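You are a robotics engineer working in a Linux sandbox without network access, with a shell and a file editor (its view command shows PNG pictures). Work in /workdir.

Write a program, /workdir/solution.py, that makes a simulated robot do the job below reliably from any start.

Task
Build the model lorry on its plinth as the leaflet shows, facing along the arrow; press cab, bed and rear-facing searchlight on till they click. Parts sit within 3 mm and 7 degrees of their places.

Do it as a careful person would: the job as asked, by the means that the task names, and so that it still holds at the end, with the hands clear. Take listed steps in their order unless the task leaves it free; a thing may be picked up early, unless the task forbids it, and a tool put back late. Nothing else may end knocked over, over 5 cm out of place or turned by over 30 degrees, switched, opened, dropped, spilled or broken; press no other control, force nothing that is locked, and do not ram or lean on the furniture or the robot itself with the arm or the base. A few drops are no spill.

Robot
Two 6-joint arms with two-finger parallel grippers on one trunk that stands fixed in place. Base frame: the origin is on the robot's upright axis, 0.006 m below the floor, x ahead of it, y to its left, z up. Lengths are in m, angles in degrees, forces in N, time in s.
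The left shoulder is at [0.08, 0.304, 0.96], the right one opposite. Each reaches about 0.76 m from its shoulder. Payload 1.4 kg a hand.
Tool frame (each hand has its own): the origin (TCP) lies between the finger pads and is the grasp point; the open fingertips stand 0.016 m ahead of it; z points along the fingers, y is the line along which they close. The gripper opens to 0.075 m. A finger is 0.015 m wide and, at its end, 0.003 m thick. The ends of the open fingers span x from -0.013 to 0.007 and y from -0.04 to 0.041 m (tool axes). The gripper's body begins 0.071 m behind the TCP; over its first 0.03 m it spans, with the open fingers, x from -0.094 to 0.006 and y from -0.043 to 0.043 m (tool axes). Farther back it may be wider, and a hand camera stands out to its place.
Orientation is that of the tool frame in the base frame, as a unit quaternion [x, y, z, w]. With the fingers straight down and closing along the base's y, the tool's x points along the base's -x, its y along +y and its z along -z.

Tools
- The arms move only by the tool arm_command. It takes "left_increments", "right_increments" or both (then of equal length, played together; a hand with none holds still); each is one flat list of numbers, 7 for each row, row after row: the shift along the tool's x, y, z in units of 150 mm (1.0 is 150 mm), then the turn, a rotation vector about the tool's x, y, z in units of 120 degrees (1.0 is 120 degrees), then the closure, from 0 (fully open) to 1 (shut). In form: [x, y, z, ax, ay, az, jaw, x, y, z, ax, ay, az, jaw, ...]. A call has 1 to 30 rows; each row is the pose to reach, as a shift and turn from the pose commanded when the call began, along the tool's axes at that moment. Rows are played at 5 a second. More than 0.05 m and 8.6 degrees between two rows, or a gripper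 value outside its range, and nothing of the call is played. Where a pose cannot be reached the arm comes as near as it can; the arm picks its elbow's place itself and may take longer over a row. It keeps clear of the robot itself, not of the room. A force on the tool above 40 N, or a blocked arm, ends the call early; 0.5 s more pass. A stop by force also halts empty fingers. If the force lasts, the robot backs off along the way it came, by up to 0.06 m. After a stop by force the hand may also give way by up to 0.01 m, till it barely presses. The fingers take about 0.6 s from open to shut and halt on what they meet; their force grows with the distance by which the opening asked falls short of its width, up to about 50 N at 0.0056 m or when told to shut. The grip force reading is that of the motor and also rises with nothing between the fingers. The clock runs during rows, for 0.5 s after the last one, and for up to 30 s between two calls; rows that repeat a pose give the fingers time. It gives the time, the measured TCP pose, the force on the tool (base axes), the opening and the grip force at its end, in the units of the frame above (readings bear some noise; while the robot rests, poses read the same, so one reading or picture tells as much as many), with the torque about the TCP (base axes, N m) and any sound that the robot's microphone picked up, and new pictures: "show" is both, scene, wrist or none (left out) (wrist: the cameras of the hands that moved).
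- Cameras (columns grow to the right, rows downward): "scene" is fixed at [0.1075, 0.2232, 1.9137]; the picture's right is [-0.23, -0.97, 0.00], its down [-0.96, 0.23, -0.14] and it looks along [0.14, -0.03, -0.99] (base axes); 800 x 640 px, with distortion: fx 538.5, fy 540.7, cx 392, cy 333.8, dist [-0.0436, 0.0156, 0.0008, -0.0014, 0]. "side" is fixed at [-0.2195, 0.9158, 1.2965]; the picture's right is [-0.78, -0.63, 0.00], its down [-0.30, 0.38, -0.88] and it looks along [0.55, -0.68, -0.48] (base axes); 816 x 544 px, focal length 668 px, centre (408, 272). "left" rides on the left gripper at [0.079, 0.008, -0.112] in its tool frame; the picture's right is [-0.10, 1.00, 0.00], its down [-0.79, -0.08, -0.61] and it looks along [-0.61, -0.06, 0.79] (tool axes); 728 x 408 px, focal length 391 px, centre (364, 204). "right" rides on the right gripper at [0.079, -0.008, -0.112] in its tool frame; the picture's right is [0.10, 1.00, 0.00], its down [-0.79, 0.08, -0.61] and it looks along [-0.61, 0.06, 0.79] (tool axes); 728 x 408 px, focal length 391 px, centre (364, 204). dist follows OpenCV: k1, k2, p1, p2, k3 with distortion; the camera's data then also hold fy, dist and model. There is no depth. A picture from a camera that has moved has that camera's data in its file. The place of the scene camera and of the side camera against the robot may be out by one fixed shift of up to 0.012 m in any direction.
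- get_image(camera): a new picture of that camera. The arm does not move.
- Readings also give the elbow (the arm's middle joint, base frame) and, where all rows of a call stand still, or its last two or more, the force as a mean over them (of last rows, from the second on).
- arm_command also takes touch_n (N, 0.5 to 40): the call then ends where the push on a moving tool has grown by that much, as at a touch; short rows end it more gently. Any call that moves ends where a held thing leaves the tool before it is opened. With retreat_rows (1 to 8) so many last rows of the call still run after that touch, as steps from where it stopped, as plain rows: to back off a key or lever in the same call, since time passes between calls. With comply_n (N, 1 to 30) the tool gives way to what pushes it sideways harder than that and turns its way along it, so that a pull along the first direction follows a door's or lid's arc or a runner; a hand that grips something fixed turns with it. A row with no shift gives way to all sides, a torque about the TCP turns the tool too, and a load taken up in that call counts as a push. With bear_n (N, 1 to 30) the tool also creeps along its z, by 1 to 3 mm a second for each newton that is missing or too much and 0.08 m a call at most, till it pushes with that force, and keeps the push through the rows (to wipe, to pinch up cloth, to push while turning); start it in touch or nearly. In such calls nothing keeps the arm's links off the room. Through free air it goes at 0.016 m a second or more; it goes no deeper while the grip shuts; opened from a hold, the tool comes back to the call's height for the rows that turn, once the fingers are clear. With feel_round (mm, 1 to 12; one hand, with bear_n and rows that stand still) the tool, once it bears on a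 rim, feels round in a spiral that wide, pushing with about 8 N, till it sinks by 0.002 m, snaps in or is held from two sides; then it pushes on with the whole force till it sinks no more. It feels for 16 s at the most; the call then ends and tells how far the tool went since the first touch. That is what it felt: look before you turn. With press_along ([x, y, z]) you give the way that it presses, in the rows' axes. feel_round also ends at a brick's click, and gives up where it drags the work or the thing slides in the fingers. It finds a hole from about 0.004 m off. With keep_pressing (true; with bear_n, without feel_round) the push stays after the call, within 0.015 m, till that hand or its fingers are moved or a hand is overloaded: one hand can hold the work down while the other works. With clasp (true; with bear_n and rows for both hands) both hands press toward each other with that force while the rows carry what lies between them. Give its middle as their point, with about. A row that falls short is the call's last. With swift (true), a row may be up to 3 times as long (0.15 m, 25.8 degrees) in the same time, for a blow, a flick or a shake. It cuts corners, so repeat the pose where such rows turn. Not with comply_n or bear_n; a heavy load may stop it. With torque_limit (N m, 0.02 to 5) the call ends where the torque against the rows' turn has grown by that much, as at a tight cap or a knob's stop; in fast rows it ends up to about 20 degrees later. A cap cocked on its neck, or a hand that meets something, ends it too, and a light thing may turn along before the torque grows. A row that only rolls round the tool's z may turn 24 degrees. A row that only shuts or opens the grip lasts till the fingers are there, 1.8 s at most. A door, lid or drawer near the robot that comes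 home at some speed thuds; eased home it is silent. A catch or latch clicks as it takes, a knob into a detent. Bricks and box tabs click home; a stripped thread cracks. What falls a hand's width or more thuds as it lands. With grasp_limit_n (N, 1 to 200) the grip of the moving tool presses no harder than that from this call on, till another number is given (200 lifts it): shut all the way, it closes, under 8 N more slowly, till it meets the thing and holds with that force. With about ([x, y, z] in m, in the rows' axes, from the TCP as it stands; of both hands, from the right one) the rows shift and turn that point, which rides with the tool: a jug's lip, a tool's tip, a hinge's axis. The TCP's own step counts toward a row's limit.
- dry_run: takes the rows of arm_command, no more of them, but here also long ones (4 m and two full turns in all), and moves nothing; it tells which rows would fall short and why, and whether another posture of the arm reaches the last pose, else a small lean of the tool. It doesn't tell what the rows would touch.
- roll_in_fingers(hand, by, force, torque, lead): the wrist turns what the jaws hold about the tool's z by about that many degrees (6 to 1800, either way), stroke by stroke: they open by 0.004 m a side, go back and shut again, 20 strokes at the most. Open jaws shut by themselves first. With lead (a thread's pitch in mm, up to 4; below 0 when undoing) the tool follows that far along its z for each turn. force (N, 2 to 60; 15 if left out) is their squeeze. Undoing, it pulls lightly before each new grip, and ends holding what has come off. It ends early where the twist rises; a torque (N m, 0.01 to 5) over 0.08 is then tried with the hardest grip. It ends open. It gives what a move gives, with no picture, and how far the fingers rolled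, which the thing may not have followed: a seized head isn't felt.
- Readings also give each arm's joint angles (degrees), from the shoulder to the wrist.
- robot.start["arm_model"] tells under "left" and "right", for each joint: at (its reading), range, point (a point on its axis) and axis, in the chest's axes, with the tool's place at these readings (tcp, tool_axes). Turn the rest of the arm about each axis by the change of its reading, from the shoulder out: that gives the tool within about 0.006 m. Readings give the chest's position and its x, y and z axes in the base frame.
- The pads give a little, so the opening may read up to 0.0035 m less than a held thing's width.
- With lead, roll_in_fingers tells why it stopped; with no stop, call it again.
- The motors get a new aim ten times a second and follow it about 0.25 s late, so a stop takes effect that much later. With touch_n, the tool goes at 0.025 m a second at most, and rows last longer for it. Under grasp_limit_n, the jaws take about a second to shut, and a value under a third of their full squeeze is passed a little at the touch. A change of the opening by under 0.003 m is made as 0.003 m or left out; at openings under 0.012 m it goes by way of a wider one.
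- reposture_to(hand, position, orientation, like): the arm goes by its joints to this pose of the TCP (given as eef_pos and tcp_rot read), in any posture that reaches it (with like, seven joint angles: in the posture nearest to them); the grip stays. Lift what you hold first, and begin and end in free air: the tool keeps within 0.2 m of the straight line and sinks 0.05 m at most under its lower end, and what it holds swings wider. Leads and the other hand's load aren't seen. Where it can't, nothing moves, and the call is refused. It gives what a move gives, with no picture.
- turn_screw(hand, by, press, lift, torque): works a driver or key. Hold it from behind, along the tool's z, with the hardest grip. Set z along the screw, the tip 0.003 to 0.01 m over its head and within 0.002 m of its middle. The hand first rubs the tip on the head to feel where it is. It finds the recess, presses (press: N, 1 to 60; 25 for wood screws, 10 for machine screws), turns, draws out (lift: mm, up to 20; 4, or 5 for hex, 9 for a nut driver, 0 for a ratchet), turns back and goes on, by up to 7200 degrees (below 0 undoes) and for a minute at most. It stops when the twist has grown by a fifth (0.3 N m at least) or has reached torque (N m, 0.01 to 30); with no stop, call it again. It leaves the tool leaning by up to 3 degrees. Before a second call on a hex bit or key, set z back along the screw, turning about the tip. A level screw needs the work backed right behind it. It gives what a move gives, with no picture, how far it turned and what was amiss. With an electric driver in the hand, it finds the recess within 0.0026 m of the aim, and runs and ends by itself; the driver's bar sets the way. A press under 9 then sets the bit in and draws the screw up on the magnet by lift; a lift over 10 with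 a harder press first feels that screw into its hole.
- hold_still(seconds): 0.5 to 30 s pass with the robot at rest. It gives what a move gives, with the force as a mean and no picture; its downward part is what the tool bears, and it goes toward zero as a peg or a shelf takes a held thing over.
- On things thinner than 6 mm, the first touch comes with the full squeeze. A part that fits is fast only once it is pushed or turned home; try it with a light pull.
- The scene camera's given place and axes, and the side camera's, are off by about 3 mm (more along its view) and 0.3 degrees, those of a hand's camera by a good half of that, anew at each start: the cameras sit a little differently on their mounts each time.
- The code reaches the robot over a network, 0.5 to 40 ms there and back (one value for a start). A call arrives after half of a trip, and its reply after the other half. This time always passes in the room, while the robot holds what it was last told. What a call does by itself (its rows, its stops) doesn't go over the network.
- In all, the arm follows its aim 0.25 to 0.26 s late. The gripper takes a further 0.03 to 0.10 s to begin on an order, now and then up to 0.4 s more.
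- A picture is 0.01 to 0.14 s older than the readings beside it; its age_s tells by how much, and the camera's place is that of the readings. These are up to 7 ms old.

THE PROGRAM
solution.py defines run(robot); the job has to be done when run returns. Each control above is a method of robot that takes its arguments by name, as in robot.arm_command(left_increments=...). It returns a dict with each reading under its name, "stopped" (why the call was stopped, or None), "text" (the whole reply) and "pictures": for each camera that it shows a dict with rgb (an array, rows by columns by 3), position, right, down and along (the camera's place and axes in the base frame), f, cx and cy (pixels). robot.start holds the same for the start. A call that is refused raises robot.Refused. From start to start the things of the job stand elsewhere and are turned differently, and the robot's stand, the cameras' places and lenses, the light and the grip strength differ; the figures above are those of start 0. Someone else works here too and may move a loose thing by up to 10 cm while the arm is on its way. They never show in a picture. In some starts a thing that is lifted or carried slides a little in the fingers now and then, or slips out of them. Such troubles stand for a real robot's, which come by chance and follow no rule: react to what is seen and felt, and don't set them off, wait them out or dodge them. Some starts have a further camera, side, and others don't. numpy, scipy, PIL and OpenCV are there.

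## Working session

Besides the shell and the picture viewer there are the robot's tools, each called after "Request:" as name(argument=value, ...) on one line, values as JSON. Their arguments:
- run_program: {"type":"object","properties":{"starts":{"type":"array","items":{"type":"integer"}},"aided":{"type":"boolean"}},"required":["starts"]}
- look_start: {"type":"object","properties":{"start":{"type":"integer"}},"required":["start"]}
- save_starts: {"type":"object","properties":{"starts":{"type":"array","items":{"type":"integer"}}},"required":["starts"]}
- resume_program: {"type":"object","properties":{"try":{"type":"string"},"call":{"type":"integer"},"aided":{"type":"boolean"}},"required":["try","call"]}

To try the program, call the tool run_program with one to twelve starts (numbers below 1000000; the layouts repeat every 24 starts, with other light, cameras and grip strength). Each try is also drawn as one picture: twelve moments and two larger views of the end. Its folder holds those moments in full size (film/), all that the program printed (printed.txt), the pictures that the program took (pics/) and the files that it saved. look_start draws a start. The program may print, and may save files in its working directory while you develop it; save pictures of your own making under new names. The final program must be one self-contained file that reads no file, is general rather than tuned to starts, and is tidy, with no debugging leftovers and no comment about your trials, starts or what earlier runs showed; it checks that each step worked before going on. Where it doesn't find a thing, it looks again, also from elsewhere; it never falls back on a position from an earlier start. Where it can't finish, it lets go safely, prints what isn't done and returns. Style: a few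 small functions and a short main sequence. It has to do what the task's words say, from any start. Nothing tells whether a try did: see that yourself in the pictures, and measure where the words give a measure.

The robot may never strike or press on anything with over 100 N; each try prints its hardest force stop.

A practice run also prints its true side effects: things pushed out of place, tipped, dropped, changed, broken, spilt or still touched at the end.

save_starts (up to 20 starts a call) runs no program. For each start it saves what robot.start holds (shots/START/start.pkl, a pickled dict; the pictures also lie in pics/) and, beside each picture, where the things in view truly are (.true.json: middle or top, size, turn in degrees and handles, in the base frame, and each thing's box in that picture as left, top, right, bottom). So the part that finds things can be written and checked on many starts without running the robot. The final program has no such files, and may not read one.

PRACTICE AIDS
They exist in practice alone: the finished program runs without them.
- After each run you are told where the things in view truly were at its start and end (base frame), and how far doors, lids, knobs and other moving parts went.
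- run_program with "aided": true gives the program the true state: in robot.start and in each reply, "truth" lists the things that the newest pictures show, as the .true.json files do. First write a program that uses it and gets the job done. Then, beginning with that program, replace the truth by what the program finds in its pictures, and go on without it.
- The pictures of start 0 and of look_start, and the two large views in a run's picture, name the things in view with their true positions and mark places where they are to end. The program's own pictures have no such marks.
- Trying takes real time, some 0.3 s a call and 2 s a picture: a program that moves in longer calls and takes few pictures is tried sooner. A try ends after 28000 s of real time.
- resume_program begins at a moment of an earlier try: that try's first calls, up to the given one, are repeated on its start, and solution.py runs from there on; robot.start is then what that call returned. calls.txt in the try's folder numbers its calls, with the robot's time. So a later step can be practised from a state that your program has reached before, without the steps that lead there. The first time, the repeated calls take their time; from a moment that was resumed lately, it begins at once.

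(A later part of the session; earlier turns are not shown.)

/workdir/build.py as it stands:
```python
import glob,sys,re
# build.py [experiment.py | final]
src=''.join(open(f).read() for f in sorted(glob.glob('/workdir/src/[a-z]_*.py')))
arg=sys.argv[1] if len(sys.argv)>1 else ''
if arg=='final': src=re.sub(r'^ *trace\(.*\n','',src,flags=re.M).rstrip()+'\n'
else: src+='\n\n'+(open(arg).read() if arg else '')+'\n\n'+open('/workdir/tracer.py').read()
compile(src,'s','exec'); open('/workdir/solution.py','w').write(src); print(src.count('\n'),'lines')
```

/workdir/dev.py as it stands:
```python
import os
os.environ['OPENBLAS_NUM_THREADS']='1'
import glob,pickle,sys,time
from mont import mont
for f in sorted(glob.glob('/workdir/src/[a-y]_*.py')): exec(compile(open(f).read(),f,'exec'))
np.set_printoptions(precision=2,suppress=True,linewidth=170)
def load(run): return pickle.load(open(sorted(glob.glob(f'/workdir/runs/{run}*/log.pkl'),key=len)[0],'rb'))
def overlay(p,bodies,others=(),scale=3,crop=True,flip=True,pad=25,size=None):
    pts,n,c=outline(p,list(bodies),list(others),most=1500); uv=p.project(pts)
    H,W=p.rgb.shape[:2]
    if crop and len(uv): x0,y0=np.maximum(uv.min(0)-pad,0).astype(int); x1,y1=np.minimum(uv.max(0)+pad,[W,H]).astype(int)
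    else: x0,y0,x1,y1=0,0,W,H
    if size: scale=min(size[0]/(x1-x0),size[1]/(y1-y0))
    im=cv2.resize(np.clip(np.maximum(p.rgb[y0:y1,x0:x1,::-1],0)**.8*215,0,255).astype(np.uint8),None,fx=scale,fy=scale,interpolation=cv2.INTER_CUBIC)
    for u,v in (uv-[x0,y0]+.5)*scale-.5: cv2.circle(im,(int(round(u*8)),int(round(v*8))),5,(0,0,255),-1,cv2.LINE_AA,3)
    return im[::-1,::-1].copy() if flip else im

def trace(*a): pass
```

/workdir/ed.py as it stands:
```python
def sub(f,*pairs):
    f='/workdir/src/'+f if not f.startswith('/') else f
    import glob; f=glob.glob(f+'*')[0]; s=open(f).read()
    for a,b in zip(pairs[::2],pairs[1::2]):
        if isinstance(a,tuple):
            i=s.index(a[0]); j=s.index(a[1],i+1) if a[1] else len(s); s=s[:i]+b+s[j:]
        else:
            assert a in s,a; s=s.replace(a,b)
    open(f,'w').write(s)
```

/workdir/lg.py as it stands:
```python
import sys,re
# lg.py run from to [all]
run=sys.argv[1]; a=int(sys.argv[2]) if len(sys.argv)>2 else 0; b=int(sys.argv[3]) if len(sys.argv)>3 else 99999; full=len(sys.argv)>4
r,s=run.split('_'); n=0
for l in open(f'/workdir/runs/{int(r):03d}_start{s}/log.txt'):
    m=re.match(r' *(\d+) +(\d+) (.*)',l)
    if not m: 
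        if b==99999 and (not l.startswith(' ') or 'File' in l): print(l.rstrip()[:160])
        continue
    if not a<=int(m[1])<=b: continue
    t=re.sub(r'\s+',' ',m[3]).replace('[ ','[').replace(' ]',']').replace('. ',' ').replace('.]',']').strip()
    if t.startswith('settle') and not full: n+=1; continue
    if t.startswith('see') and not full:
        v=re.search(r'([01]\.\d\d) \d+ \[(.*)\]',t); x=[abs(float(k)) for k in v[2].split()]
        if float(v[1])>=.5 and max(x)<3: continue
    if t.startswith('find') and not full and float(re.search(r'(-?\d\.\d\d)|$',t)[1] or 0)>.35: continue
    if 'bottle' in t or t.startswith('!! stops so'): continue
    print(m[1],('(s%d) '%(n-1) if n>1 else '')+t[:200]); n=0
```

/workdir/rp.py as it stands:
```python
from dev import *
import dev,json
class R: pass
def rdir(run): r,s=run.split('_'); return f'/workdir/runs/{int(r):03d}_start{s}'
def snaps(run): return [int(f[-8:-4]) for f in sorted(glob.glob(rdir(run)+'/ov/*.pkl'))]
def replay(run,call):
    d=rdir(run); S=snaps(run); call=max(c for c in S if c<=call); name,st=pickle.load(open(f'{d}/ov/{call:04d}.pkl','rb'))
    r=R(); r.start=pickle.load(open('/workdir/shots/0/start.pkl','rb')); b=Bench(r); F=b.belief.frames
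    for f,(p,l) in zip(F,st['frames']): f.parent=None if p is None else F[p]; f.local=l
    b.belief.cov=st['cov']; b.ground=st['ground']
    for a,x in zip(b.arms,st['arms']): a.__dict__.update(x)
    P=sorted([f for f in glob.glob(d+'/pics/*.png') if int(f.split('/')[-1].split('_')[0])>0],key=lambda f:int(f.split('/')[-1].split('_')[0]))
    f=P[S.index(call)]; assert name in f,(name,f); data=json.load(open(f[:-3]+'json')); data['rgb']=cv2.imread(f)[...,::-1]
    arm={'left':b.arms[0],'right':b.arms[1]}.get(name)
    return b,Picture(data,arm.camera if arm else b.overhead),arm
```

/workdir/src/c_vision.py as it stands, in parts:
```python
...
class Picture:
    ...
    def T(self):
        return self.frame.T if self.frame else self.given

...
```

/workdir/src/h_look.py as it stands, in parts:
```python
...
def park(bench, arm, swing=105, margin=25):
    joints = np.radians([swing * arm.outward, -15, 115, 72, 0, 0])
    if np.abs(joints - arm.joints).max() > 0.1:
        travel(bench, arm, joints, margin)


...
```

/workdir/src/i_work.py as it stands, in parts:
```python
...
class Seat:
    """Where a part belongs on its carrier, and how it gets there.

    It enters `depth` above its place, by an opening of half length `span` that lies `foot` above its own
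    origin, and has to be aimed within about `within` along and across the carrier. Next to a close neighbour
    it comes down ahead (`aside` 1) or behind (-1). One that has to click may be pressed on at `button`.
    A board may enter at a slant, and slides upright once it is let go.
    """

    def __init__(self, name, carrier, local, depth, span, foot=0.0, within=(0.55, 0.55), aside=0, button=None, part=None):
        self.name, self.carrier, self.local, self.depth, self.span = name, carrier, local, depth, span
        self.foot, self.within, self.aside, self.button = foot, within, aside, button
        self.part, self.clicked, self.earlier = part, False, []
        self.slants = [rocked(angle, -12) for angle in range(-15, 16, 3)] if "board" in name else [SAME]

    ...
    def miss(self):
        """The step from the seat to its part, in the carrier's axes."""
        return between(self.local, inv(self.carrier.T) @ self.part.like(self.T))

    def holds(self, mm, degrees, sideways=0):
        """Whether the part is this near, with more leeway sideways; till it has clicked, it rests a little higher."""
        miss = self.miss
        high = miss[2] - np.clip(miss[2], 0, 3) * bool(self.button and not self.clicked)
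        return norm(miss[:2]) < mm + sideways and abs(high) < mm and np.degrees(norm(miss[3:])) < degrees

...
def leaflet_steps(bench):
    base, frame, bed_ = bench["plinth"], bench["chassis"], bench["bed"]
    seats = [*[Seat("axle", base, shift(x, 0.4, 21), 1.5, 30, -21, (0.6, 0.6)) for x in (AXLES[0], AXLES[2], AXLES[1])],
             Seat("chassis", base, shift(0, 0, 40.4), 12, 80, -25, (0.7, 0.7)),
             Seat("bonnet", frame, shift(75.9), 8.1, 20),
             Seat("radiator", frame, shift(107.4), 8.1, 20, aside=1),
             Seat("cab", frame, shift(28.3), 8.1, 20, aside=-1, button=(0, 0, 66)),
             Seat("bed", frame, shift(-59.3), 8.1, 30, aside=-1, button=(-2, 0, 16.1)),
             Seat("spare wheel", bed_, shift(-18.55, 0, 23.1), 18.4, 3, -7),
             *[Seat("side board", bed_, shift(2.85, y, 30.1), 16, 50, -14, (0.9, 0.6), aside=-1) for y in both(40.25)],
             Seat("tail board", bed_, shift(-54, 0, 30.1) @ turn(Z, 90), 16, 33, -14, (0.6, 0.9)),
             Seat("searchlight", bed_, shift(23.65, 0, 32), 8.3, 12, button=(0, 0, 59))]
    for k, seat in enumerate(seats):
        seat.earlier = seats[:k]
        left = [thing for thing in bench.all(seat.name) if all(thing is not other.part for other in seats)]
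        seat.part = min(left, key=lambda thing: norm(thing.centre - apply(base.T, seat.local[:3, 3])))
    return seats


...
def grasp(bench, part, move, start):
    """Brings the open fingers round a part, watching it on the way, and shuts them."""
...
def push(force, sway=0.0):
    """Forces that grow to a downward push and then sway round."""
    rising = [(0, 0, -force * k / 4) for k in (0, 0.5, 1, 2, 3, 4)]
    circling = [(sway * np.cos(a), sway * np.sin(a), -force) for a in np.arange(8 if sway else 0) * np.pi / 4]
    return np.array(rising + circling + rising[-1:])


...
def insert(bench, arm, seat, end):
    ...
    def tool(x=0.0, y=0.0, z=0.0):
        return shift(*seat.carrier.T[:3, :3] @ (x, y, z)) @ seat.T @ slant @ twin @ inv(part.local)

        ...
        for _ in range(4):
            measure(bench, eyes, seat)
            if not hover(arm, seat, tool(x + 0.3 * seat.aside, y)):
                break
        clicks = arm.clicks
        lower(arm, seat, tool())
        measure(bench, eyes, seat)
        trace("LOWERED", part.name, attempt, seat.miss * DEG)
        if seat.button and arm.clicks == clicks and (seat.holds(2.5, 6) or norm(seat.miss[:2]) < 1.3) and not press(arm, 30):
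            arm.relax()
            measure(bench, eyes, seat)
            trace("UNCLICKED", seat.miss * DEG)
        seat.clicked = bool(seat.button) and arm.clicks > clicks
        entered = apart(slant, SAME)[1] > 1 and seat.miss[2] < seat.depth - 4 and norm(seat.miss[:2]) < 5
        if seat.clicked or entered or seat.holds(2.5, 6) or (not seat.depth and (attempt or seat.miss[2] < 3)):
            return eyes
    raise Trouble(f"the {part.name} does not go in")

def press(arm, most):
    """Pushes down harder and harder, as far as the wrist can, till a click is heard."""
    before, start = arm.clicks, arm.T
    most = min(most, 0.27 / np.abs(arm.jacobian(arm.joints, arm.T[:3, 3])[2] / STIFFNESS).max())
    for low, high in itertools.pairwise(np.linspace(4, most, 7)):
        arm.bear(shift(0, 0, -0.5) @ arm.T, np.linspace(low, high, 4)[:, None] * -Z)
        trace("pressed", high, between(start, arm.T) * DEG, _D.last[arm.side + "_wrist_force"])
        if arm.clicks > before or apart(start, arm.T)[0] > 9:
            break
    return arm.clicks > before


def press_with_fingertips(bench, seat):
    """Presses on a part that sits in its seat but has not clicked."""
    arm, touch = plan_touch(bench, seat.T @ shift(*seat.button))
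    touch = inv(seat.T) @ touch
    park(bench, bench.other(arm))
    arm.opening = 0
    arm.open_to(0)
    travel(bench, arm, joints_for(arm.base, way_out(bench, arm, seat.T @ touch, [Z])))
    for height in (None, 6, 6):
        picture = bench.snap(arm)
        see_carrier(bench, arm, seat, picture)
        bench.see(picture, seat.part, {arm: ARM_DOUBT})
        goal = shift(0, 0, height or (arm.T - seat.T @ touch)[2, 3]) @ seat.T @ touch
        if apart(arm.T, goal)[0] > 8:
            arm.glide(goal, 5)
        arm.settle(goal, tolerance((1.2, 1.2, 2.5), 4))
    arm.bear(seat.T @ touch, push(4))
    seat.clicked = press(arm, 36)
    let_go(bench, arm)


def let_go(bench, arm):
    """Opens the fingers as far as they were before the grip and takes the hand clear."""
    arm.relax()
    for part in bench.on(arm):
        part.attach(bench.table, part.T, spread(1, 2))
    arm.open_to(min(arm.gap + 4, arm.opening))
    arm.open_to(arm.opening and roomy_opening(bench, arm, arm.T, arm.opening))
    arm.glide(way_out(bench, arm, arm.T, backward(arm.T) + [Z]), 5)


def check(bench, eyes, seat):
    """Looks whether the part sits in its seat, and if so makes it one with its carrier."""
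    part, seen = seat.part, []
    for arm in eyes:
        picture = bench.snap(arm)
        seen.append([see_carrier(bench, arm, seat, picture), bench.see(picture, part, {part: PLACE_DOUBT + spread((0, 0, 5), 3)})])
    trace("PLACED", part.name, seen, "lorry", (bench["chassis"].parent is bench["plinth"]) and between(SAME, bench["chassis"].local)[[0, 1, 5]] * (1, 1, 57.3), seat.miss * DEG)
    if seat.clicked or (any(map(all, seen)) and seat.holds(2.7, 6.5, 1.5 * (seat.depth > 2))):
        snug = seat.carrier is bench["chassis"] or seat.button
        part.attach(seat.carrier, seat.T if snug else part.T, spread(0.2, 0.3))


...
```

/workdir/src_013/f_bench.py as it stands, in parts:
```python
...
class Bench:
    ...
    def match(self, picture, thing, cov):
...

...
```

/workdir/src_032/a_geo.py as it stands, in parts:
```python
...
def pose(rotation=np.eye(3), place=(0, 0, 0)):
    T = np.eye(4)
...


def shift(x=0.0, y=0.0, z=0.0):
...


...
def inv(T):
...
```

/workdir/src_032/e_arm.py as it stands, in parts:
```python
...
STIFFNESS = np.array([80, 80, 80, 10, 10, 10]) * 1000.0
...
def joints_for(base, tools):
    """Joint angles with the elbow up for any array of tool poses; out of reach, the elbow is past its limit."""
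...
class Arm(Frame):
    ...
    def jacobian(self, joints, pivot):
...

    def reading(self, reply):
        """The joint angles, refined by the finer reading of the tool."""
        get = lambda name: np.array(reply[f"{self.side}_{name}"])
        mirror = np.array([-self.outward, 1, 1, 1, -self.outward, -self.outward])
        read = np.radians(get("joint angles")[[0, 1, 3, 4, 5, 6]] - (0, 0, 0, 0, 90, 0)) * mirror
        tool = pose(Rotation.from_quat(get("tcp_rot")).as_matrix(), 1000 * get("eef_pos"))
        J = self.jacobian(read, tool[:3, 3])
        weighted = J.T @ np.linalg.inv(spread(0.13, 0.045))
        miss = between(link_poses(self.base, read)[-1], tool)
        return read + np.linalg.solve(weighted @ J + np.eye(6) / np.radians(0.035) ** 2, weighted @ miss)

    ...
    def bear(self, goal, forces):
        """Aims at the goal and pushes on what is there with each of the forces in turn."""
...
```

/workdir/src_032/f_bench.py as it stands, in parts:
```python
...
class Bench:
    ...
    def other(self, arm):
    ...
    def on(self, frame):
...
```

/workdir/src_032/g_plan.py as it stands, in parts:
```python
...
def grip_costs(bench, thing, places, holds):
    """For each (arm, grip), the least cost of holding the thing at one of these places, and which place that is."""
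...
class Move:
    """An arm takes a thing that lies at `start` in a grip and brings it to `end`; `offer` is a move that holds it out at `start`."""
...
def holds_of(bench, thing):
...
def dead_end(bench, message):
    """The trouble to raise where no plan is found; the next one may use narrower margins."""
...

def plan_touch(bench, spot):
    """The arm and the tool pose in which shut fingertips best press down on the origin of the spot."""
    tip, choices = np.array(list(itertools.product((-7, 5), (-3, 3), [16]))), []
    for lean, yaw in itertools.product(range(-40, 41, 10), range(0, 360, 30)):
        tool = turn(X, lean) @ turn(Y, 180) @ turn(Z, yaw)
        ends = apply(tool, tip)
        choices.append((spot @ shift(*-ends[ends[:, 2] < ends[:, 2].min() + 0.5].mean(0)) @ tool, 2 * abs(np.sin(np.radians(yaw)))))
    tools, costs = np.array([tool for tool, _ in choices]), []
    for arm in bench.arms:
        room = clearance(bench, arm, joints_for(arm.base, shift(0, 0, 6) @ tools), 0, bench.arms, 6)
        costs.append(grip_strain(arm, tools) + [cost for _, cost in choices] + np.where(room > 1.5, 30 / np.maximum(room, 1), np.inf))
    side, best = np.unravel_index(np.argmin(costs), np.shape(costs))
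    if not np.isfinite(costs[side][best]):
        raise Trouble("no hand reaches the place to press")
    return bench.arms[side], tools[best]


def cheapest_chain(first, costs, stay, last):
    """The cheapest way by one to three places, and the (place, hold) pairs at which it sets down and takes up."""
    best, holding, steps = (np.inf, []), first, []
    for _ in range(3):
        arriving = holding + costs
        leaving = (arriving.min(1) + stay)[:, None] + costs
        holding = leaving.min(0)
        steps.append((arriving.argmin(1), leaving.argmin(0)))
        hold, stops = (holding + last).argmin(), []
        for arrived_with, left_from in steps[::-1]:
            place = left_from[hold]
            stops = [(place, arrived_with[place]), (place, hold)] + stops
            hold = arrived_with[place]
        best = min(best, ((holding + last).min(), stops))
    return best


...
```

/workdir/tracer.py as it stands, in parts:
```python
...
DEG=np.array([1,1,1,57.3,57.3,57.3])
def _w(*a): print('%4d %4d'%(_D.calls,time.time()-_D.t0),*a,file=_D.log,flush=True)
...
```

View /tmp/v.png

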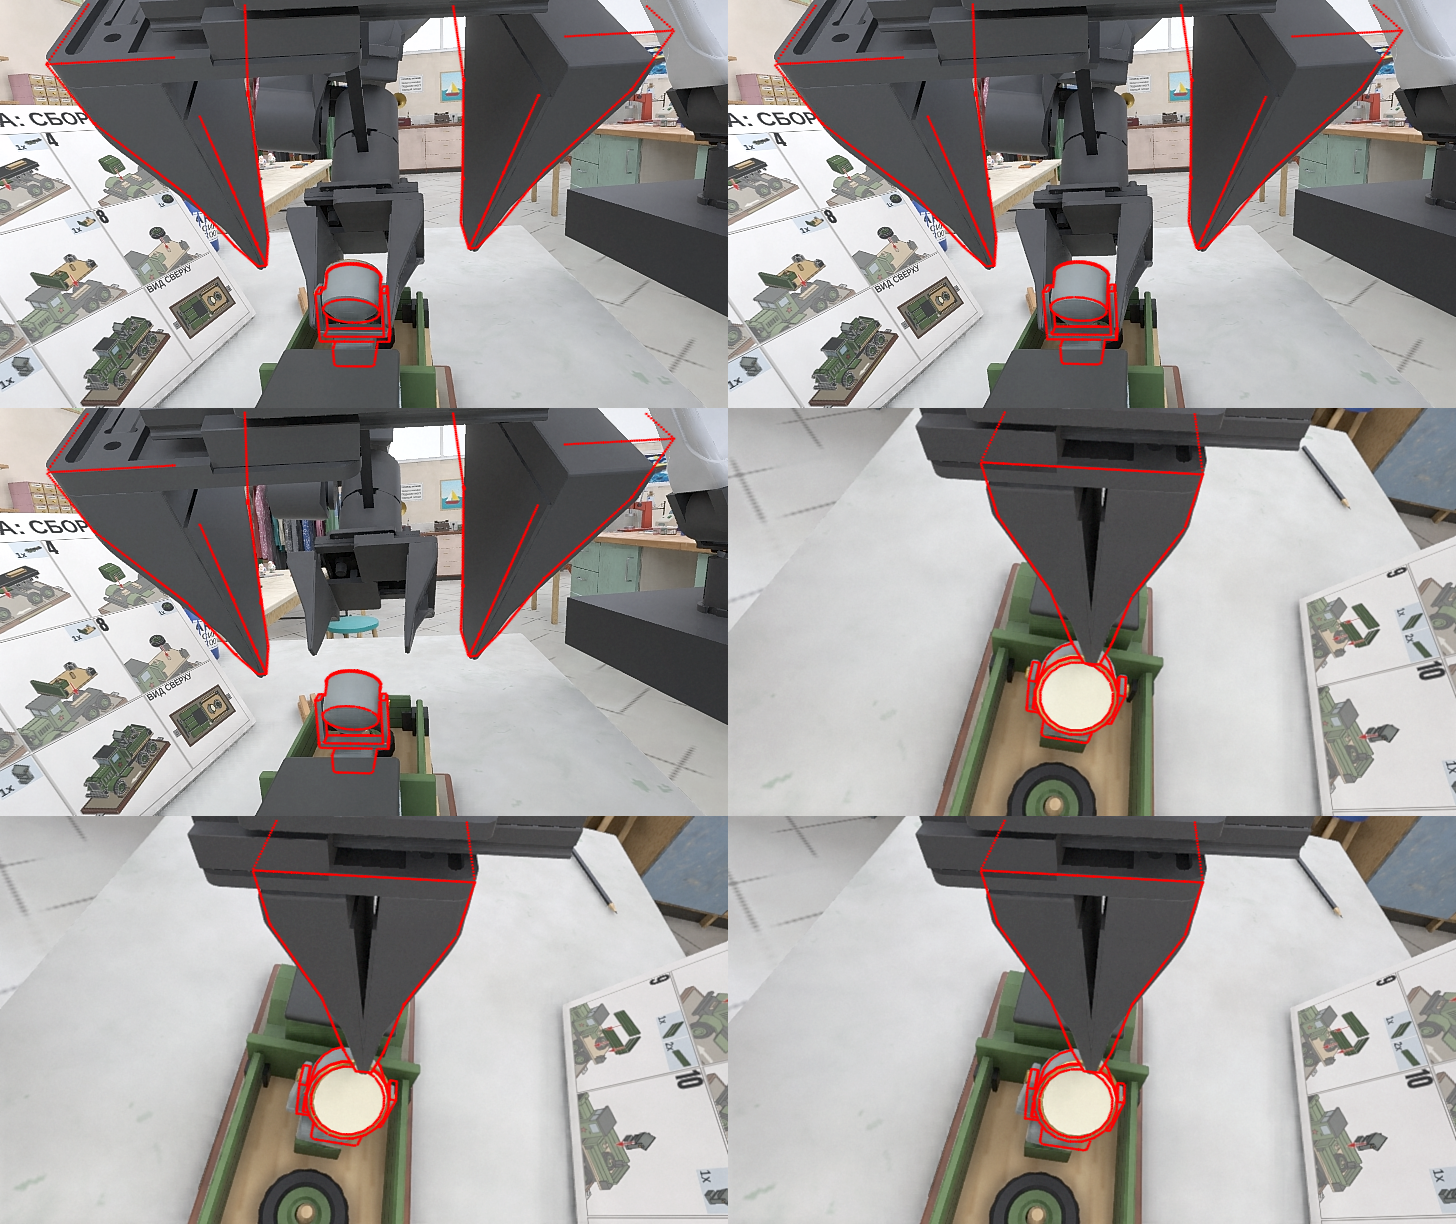

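```bash
cd /workdir && cat > t25.py <<'EOF'
import glob,re,sys
name=sys.argv[1]
for f in sorted(glob.glob('runs/0*/log.txt')):
    if int(f[5:8]) not in map(int,sys.argv[2].split(',')): continue
    o=[];on=False
    for l in open(f):
        m=re.search(r'PLAN ([a-z ]+) [\d.]+ .*, (\d+)\)\]',l)
        if m: on=m[1]==name; o=['L'+m[2]] if on else o
        if not on: continue
        v=re.findall(r'\[(.*?)\]',l)
        if ' sunk' in l: o.append('s%.1f'%float(v[0].split()[2]))
        if ' shaken' in l: o.append('sh%.1f'%float(v[0].split()[2]))
        if 'LOWERED' in l: o.append('LO(%s)'%','.join(v[0].split()))
        if 'UNCLICKED' in l: o.append('UN%s'%v[0].split()[2])
        if 'pressed' in l:
            if o[-1][0]=='p' : o.pop()
            o.append('p%.0f/%s'%(float(l.split()[3]),v[0].split()[2]))
        if 'PLACED' in l: o.append('PL%s'%v[-1].split()[2])
    if len(o)>1: print(f[6:8]+'_'+f.split('start')[1].split('/')[0],' '.join(o)[:210])
EOF
python3 t25.py searchlight 18,19,30,37,38
```

```text
18_0 L53 s8.1 sh6.5 LO(0.2,-0.1,4.6,0.3,-0.1,-0.) p17/-5.2 PL0.3
18_10 L75 s8.3 sh7.1 LO(0.3,0.4,4.5,0.7,-0.4,0.4) p13/-4.1 PL0.2
18_15 L45 s6.7 sh5.7 LO(0.4,0.,4.2,0.4,-0.2,-0.1) p17/-4.1 PL0.3
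18_6 L15 s7.5 sh6.6 LO(0.1,-0.1,4.8,-0.,-0.1,-0.) p17/-5.1 PL0.2
19_25 L45 s7.9 sh7.0 LO(0.5,0.1,6.,-0.,-0.1,-0.) p21/-6.1 PL0.2
19_26 L53 s7.9 sh7.1 LO(-0.,-0.1,5.8,0.3,-0.9,-0.2) p20/-5.2 PL0.6
19_28 L45 s7.5 sh6.2 LO(0.5,0.2,5.5,0.5,-0.3,0.1) p17/-5.8 PL0.4
19_31 L45 s7.3 sh6.4 LO(0.4,0.,4.6,0.4,-0.2,-0.1) p17/-4.4 PL0.2
19_35 L52 s6.8 sh6.0 LO(0.4,0.1,3.7,0.2,-0.4,0.1) p13/-3.5 PL0.4
19_36 L53 s6.8 sh5.7 LO(-0.,0.,3.8,0.7,-0.1,-0.3) p13/-3.5 PL0.7
19_37 L53 s7.8 sh7.1 LO(0.2,-0.1,4.8,0.5,-0.2,-0.1) p16/-4. PL0.4
19_38 L7 s7.4 sh6.4 LO(0.,-0.,5.7,0.1,0.,0.2) p21/-6.3 PL0.6
19_40 L60 s7.4 sh6.6 LO(0.4,0.,4.9,0.,-0.3,-0.1) p14/-4.5 PL0.4
19_41 L52 s7.7 sh7.1 LO(0.8,-0.3,5.5,-0.,-0.6,0.2) p20/-6.3 PL0.2
19_42 L45 s8.4 sh7.1 LO(0.3,0.,5.9,-0.,-0.1,-0.1) p21/-8.3 PL0.4
19_43 L45 s7.5 sh6.1 LO(0.1,0.1,3.5,0.7,-0.9,-0.3) p16/-4.1 PL0.1
30_1010 L68 s7.7 sh5.9 LO(0.7,0.5,2.9,-0.,-1.3,0.4) p13/-1.9 PL0.9
30_1018 L52 s7.5 sh6.3 LO(-0.1,-0.5,3.6,0.2,0.4,-0.1) p17/-5.5 PL-0.1
30_1046 L15 s7.0 sh6.1 LO(-0.2,-0.1,4.7,0.1,0.1,0.) p17/-4.8 PL0.5
30_133 L82 s8.9 sh6.8 LO(0.6,-0.3,5.2,-0.8,-0.7,0.5) p15/-4.2 PL0.1
30_27 L37 s7.6 sh7.0 LO(-0.4,0.1,5.3,0.4,-0.7,-0.2) p17/-5.4 PL0.4
30_45 L45 s7.6 sh6.8 LO(0.2,-0.1,5.8,-0.,0.,0.) p21/-7.9 PL0.3
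30_50 L52 s7.6 sh6.4 LO(0.4,0.3,4.6,-0.1,-0.3,-0.2) p17/-4.4 PL0.1
30_51 L15 s7.3 sh6.2 LO(-0.3,-0.1,5.7,-0.1,-0.1,0.1) p21/-6.1 PL0.3
30_52 L45 s6.7 sh6.4 LO(0.3,0.1,4.,-0.,-0.2,0.) p13/-3.6 PL0.4
30_7 L45 s8.1 sh6.5 LO(0.,0.2,-0.1,-0.1,0.3,-0.3) PL-0.1
37_159 L23 s6.6 sh6.1 LO(0.2,0.1,3.7,-0.1,-0.,-0.3) p13/-3.8 PL0.4
37_278 L7 s6.6 sh5.7 LO(-0.4,0.1,3.4,0.2,-0.2,-0.) p13/-3.2 PL0.4
37_301 L53 s7.5 sh6.9 LO(0.1,0.,4.7,0.2,-0.4,0.) p20/-4.3 PL0.3
37_412 L45 s7.4 sh5.8 LO(0.4,-0.,4.,0.1,0.1,0.1) p17/-4.4 PL0.2
37_523 L45 s7.4 sh6.1 LO(-0.1,-0.2,2.8,0.2,-0.3,-0.) p14/-3.9 PL-0.1
37_634 L75 s8.6 sh7.4 LO(0.4,0.1,5.8,0.2,-0.7,0.3) p20/-7.2 PL0.1
37_745 L45 s7.5 sh6.3 LO(0.9,0.2,4.4,-0.,-0.3,0.1) p17/-4.1 PL-0.
37_82 L82 s8.3 sh6.2 LO(-0.1,0.,4.3,0.,0.,-0.3) p11/-4.5 PL0.1
37_856 L53 s7.1 sh6.0 LO(0.2,-0.,3.9,0.,-0.,-0.) p12/-3.3 PL0.5
37_967 L52 s8.2 sh7.3 LO(0.4,-0.,5.6,0.1,-0.4,0.3) p21/-6.9 PL0.2
38_120021 L45 s8.0 sh6.9 LO(0.5,0.1,4.5,-0.,-0.3,-0.2) p17/-5.1 PL0.4
38_240000 L52 s8.6 sh7.0 LO(0.1,0.,4.7,-0.1,-0.4,0.1) p17/-5.4 PL0.4
38_312002 L68 s6.9 sh7.1 LO(0.3,0.2,4.9,0.1,-0.8,0.2) p15/-4.6 PL0.5
38_456003 L38 s7.8 sh6.7 LO(0.1,0.3,4.7,0.2,-0.6,-0.1) p20/-5.7 PL-0.
38_48018 L45 s7.5 sh6.4 LO(0.6,0.1,4.9,0.1,-0.3,0.1) p21/-7.1 PL0.4
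38_528005 L37 s7.0 sh6.0 LO(0.2,0.,5.7,0.3,-0.2,-0.) p20/-3.3 UN3.5 PL3.3 p36/-9.
38_600006 L8 s7.8 sh6.5 LO(0.,0.,4.7,0.1,-0.3,-0.1) p8/-4.4 PL0.3
38_672008 L82 s7.8 sh6.4 LO(0.3,-0.4,0.6,0.1,-0.4,0.) PL0.
38_744009 L60 s7.9 sh7.0 LO(0.8,-0.1,5.2,-0.1,-0.9,0.4) p19/-4.5 PL0.5
38_816011 L60 s8.5 sh7.4 LO(1.3,0.2,5.6,0.2,-1.3,0.7) s8.4 sh6.7 LO(0.7,0.2,5.3,-0.1,-0.6,0.4) p17/-4.8 PL0.9
38_888012 L45 s7.4 sh5.5 LO(0.2,-0.,3.6,0.3,-0.1,-0.) p13/-3.8 PL0.3
38_960017 L45 s7.6 sh6.4 LO(0.,-0.1,4.5,0.6,-0.,-0.) p16/-4.1 PL0.2
```

```bash
cd /workdir; grep -B8 -A2 "blocked" runs/022_start45/log.txt | cut -c1-150 | head -30; python3 lg.py 31_56 1007 1100 | grep -v "see \|doubted" | cut -c1-110 | grep -v "hover\|sunk\|bore\|shaken"; grep -l "pressed 9.33" runs/*/log.txt
```

```text
1025 LOWERED searchlight 0 [0.5 -0.1 5.4 -1.1 -1.4 0.9]
1026 pressed 6.69 [-0.4 0.1 -0.2 0.1 0 0.1] [1.1, -0.2, 8.2]
1027 pressed 9.39 [-0.4 0.1 0.1 0.1 -0.2 0.1] [0.3, 0.8, 10.6]
1028 pressed 12.08 [-1 -0.2 -0.5 0 -0.3 0.1] [0.4, 0.6, 11.9]
1029 pressed 14.77 [-1.4 -0.5 -1.3 0.1 -0.5 0] [0.6, 0.5, 14.8]
1030 pressed 17.47 [-2.3 -0.8 -2.4 -0 -0.5 -0] [-0.5, 0.3, 18.0]
1031 !! heard: snap
1031 pressed 20.16 [-2.1 -1.4 -5.3 -0.2 -0.4 -0.5] [2.4, 1.7, 19.2]
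1038 PLACED searchlight [[True, True], [True, True]] lorry [0.9 2 0.2] [-0.1 0.4 0.9 -1.1 -1.2 0.4]
1064 END cpu 137
runs/038_start528005/log.txt
```

```bash
cd /workdir && grep -c UNCLICKED runs/*/log.txt | grep -v ":0"; grep -l "blocked" runs/*/log.txt; grep -B10 "blocked" runs/013_start0/log.txt | cut -c1-150 | head -14; python3 t25.py searchlight 31,20,21,22,23,29 | cut -c1-200
```

```text
runs/031_start57/log.txt:3
runs/038_start528005/log.txt:1
runs/013_start0/log.txt
 362  540 hover [ 0.7 -0.8 13.5 -0.8 -0.4  0. ]
 363  542 sunk [-0.4  0.6  5.3 -0.3 -0.  -0. ]
 364  549 bore2 [ 1.5  0.5  1.2  0.3 -0.1  0.1]
 365  549   see r cab 0.47 448 [ 0.   0.  -0.1  0.  -0.  -0. ]
 365  549   see r chassis 0.72 150 [-0.7  0.4 -0.7 -0.1  0.  -0.1]
 365  549 LOWERED cab 0 [ 1.  -0.   1.8  0.3 -0.2  0.3]
 366  552 pressed 12 [ 1.8 -0.2  1.5  0.3 -0.4  0.4] [2.4, 1.6, 13.5]
 367  555   !! heard: snap
 367  555 pressed 18 [ 1.3  2.  -1.   0.7 -0.4  0.6] [-1.0, -2.0, 18.5]
 368  557 pressed 24 [ 0.8  3.5 -3.9  1.  -0.2  0.9] [-1.8, -4.3, 24.1]
 369  561   !! stops so far: 1 / stopped in row 4 (right hand): the arm was blocked; the commanded pose is now the measured one
--
    press(move.arm, part, seat)
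    ~~~~~^^^^^^^^^^^^^^^^^^^^^^
22_29 L53 s7.1 sh5.8 LO(0.3,0.,5.4,0.5,-0.1,-0.2) p19/-6.9 PL0.5
22_33 L45 s7.7 sh7.0 LO(0.3,0.1,5.4,0.2,0.2,-0.1) p21/-5.9 PL0.5
22_46 L45 s7.1 sh6.0 LO(0.3,-0.,4.8,0.3,-0.2,-0.1) p17/-5.3 PL0.6
23_44 L68 s7.4 sh6.6 LO(0.7,0.5,4.4,-0.,-0.5,0.5) p13/-4.4 PL0.5
23_47 L37 s7.1 sh6.2 LO(0.1,-0.3,6.,0.7,0.2,-0.5) p20/-6.2 PL0.3
31_56 L83 s7.9 sh6.9 LO(0.5,-0.1,5.4,-1.1,-1.4,0.9) p20/-5.3 PL0.9
31_57 L60 s8.9 sh7.9 LO(1.,0.4,8.5,-0.1,-1.,0.7) p19/-7.7 PL1.1
31_61 L52 s7.7 sh7.1 LO(1.6,0.2,5.6,0.2,-0.7,0.7) s8.5 sh7.3 LO(0.4,-0.6,6.4,-0.,-1.8,0.2) p22/-5.2 PL1.1
```

```bash
cd /workdir && c=$(grep "PLAN searchlight" runs/031_start57/log.txt | head -1 | awk '{print $1}'); python3 lg.py 31_57 $c 2000 | grep -v "see \|doubted" | cut -c1-110 | grep -v "hover\|sunk\|bore\|shaken" | awk '/pressed/{p=$0;next} {if(p)print p; p=""; print}'; cat > /tmp/x.py <<'EOF'
from rp import *
import re
for name in ('searchlight','cab','bed'):
  rows=[]
  for d in sorted(glob.glob('runs/03[078]_*')):
    run=d[6:8]+'_'+d.split('start')[1]
    for l in open(d+'/log.txt'):
        m=re.match(r' *(\d+) +\d+ LOWERED %s 0'%name,l)
        if m:
            b,p,_=replay(run,int(m[1])); arm=b[name].parent
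            c=0.27/np.abs(arm.jacobian(arm.joints,arm.T[:3,3])[2]/STIFFNESS); rows.append((round(c.min()),int(c.argmin()+1),round(np.degrees(np.arccos(-arm.T[2,2])))))
  print(name,' '.join('%d(j%d,L%d)'%r for r in sorted(rows)))
EOF
python3 - < /tmp/x.py 2>/dev/null
```

```text
1160 find r searchlight 0.30 0.13 0.13 [493.8 -175 749.5] [-1 -0 0.1]
1160 find r searchlight 0.28 0.25 0.21 [493.9 -175.9 749.9] [-1 0 0.1]
1160 PLAN searchlight 15.4 [('r', 42, 83)]
1172 gripped 41.8 42 [0.5 0.9 -0.7 0 0.5 0.8]
1193 LOWERED searchlight 0 [1.6 0.2 7.9 0.2 -1.1 0.9]
1208 LOWERED searchlight 1 [0.6 -0.2 8 -3.3 -1.5 0.6]
1214 pressed 20.14 [-2.5 -0.5 -1.9 0.1 -0.7 -0.1] [0.9, -0.8, 20.8]
1218 UNCLICKED [0.2 0.2 7.8 -4.4 -2 0.6]
1231 LOWERED searchlight 2 [0.6 -0.5 7.7 -1 -1.1 1]
1237 pressed 20.8 [-2.2 -0.4 -1.7 -0.1 -0.2 -0] [-1.4, 1.0, 21.1]
1241 UNCLICKED [0.2 0.2 7.6 -1.7 -1.3 1.2]
1257 LOWERED searchlight 3 [0.5 0.2 7.8 -0.8 -1.2 0.7]
1263 pressed 20.72 [-1.5 -0.7 -1.5 -0.1 -0.3 -0.2] [-0.3, 0.4, 21.0]
1267 UNCLICKED [0.1 0.2 7.6 -1.6 -1.4 0.6]
1281 LOWERED searchlight 4 [3.6 -2.7 7.4 -0.2 -0.6 0.6]
1295 LOWERED searchlight 5 [1.5 -2.4 7.4 -3.5 -1.6 0.2]
1307 LOWERED searchlight 6 [2.6 -2.8 7.3 0.2 -0.4 0.2]
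1307 TROUBLE the searchlight does not go in
1326 LOWERED searchlight 0 [5.1 -0.7 6.2 0.7 1.9 -0.4]
1385 LOWERED searchlight 1 [-2.3 -0.2 6.5 0.1 2.6 -0.6]
1399 PLAN searchlight 10.9 [('r', 42, 60)]
1409 (s4) gripped 41.1 42 [-1.1 0.1 0.8 0.2 0.3 0]
1428 LOWERED searchlight 0 [1 0.4 8.5 -0.1 -1 0.7]
1431 pressed 15.51 [0.4 -1.8 -3 -0 -0.6 -0.3] [1.2, 0.9, 16.6]
1432 !! heard: snap
1432 pressed 19.35 [-0.6 -2.4 -7.7 -0.1 -0.7 -0.4] [0.8, 1.4, 18.0]
1439 PLACED searchlight [[True, True], [True, True]] lorry [0.3 0.6 0.4] [0.1 -0 1.1 -1.1 -0.9 0.4]
1466 END cpu 161
searchlight 18(j5,L45) 20(j4,L83) 20(j5,L38) 20(j5,L38) 20(j5,L38) 20(j5,L39) 20(j5,L46) 21(j4,L83) 21(j5,L40) 21(j5,L68) 21(j5,L69) 22(j4,L38) 23(j4,L75) 24(j4,L38) 24(j4,L61) 26(j4,L62) 26(j4,L83) 27(j4,L44) 27(j5,L54) 28(j4,L45) 28(j5,L30) 28(j5,L53) 29(j4,L45) 29(j4,L53) 30(j4,L54) 30(j5,L51) 30(j5,L54) 31(j4,L45) 33(j4,L45) 34(j5,L45) 35(j5,L46) 35(j5,L46) 36(j5,L45) 45(j2,L23) 47(j2,L7) 48(j2,L15) 49(j2,L15) 49(j2,L23) 53(j2,L8) 56(j2,L8) 56(j2,L15) 60(j5,L30) 61(j2,L0) 62(j5,L1)
cab 18(j5,L44) 18(j5,L45) 19(j4,L60) 19(j5,L45) 19(j5,L47) 20(j4,L47) 20(j4,L61) 21(j4,L61) 21(j4,L68) 22(j4,L49) 22(j4,L60) 22(j4,L61) 23(j4,L61) 23(j4,L61) 24(j4,L54) 24(j4,L54) 24(j4,L65) 25(j4,L61) 25(j5,L61) 25(j5,L62) 25(j5,L62) 26(j4,L60) 26(j4,L60) 27(j4,L61) 27(j4,L61) 27(j5,L60) 28(j4,L62) 28(j4,L62) 28(j5,L60) 28(j5,L61) 28(j5,L61) 29(j4,L46) 29(j5,L61) 36(j5,L41) 36(j5,L41) 40(j2,L30) 44(j2,L1) 46(j2,L11) 47(j2,L23) 50(j5,L4) 51(j2,L1) 51(j2,L2) 51(j2,L11) 53(j5,L3) 56(j2,L12) 58(j2,L4) 59(j2,L27) 62(j2,L12) 65(j2,L4)
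bed 23(j5,L30) 23(j5,L31) 26(j4,L37) 31(j5,L51) 33(j5,L15) 34(j5,L15) 37(j4,L30) 38(j4,L29) 41(j2,L21) 41(j2,L23) 42(j2,L20) 42(j5,L8) 43(j2,L21) 44(j2,L14) 44(j2,L15) 44(j2,L15) 44(j5,L7) 45(j2,L6) 45(j2,L14) 45(j2,L15) 46(j2,L7) 46(j2,L11) 46(j2,L15) 47(j2,L7) 48(j2,L6) 49(j2,L18) 51(j2,L1) 51(j2,L7) 52(j2,L8) 53(j2,L7) 53(j2,L7) 54(j2,L7) 56(j2,L8) 57(j2,L1) 58(j2,L0) 59(j2,L8) 60(j4,L1) 67(j4,L1) 70(j4,L0) 70(j4,L1)
```

```bash
cd /workdir && python3 t25.py cab 38 | cut -c1-110;  python3 t25.py bed 38 | cut -c1-110 | head -6; cat > /tmp/x.py <<'EOF'
from ed import *
sub('e_','''    def reading(self, reply):''','''    def strength(self, tool):
        """The hardest downward push, up to what is of use, that the soft joints bear at a tool pose."""
        return min(34, 0.27 / np.abs(self.jacobian(joints_for(self.base, tool), tool[:3, 3])[2] / STIFFNESS).max())

    def reading(self, reply):''')
sub('g_',('def plan_touch','def cheapest_chain'),'''def plan_press(bench, part):
    """The move that only grips a part where it is, such that the arm can press down hard on it."""
    holds = holds_of(bench, part)
    costs = grip_costs(bench, part, part.T[None], holds)[0] - [arm.strength(part.T @ grip.tool) for arm, grip in holds]
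    if not np.isfinite(costs).any():
        raise dead_end(bench, f"no hand gets at the {part.name}")
    return Move(holds[costs.argmin()], part.T, part.T, True)


''')
sub('i_','One that has to click may be pressed on at `button`.','One that `snaps` is pressed on till it clicks.',
 'aside=0, button=None,','aside=0, snaps=False,','self.aside, self.button = foot, within, aside, button','self.aside, self.snaps = foot, within, aside, snaps',
 'bool(self.button and not self.clicked)','(self.snaps and not self.clicked)','button=(0, 0, 66)','snaps=True','button=(-2, 0, 16.1)','snaps=True','button=(0, 0, 59)','snaps=True',
 'snug = seat.carrier is bench["chassis"] or seat.button','snug = seat.clicked if seat.snaps else seat.carrier is bench["chassis"]',
 ('def press(arm, most)','    for low, high'),'''def press(arm):
    """Pushes down harder and harder, as far as the wrist can, till a click is heard."""
    before, start = arm.clicks, arm.T
''','np.linspace(4, most, 7)','np.linspace(4, arm.strength(start), 8)','not press(arm, 30)','not press(arm)',
 ('def press_with_fingertips','def let_go'),'''def press_again(bench, seat):
    """Takes a stronger grip on a part that sits in its seat but has not clicked, and presses it on."""
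    move = plan_press(bench, seat.part)
    arm, clicks = move.arm, move.arm.clicks
    park(bench, bench.other(arm))
    grasp(bench, seat.part, move, move.start)
    arm.bear(seat.T @ inv(seat.part.local), push(7, 1.5))
    seat.clicked = arm.clicks > clicks or press(arm)
    arm.mishaps += [] if seat.clicked else [arm.T]
    let_go(bench, arm)
    check(bench, [arm], seat)


''','press_with_fingertips(bench, seat)','press_again(bench, seat)','.button','.snaps')
EOF
python3 - < /tmp/x.py; grep -n "button" src/*.py; cat > exp_weak.py <<'EOF'
import sys as _sys
_press=press
def press(arm):
    f=_sys._getframe(1)
    if f.f_code.co_name!='insert':
        _w('AGAIN strength',round(arm.strength(arm.T)),'lean',round(np.degrees(np.arccos(-arm.T[2,2]))),arm.gap,f.f_locals['seat'].miss*DEG); return _press(arm)
    seat=f.f_locals['seat']; before=arm.clicks
    for low, high in itertools.pairwise(np.arange(4,19,2.)):
        if seat.miss[2]<4.0 or arm.clicks>before: break
        arm.bear(shift(0, 0, -0.5) @ arm.T, np.linspace(low, high, 4)[:, None] * -Z)
    _w('WEAK',low)
    return arm.clicks>before
EOF
python3 build.py exp_weak.py
```

```text
38_120021 L60 s7.1 sh1.4 LO(-0.3,0.3,1.4,0.5,0.1,0.4) p17/-2.8 PL-0.4
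38_240000 L60 s6.1 sh1.0 LO(0.2,0.3,1.3,0.,-0.7,-0.7) p20/-3. PL0.2
38_312002 L60 s3.9 LO(-0.1,-0.2,1.1,0.4,0.1,0.) p14/-0.9 PL0.
38_456003 L45 s6.9 sh1.3 LO(0.3,0.4,1.4,1.1,-1.,-0.7) p14/-1.5 PL-0.1
38_48018 L60 s4.3 LO(0.5,-0.2,1.,0.1,-0.9,-0.5) p21/-4. PL0.
38_528005 L60 s6.2 sh0.7 LO(0.3,0.1,1.1,0.,-0.2,0.5) p8/-1.2 PL-0.2
38_600006 L60 s4.1 LO(0.6,-0.3,1.1,0.,-0.2,0.6) p23/-3.8 PL-0.
38_672008 L45 s2.6 LO(0.2,-0.3,1.4,-0.1,-0.2,0.2) p21/-0.7 PL0.2
38_744009 L60 s5.9 sh1.2 LO(-0.2,0.1,1.3,0.6,-0.2,0.3) p19/-2.6 PL-0.1
38_816011 L60 s4.2 LO(0.5,0.1,1.2,0.1,-0.4,0.9) p15/-1.4 PL0.1
38_888012 L60 s6.3 sh1.0 LO(0.6,0.2,1.2,0.2,-0.,-0.5) p19/-3. PL0.1
38_960017 L60 s7.0 sh1.4 LO(0.1,0.3,1.4,0.5,-0.5,-0.1) p17/-0.4 PL0.1
38_120021 L22 s5.7 sh0.4 LO(-0.7,-0.3,0.6,0.7,0.6,-0.4) p17/-2.3 PL-0.6
38_240000 L7 s6.3 sh1.6 LO(-0.2,-0.9,1.,-0.6,0.4,0.6) p21/-3.3 PL-0.6
38_312002 L30 s7.1 sh1.3 LO(-0.4,-0.3,1.4,1.,-0.1,-0.1) p13/-1.9 PL-0.5
38_456003 L30 s7.3 sh1.1 LO(0.5,-0.1,0.9,0.4,-0.2,0.1) p10/-2.1 PL-1.
38_48018 L15 s6.3 sh0.5 LO(-0.8,0.3,0.7,0.9,0.3,-0.5) p21/-3.2 PL-0.8
38_528005 L7 s6.4 sh0.3 LO(-0.6,-0.2,0.5,0.9,0.4,-0.5) p8/-1.4 PL-0.9
2259 lines
```

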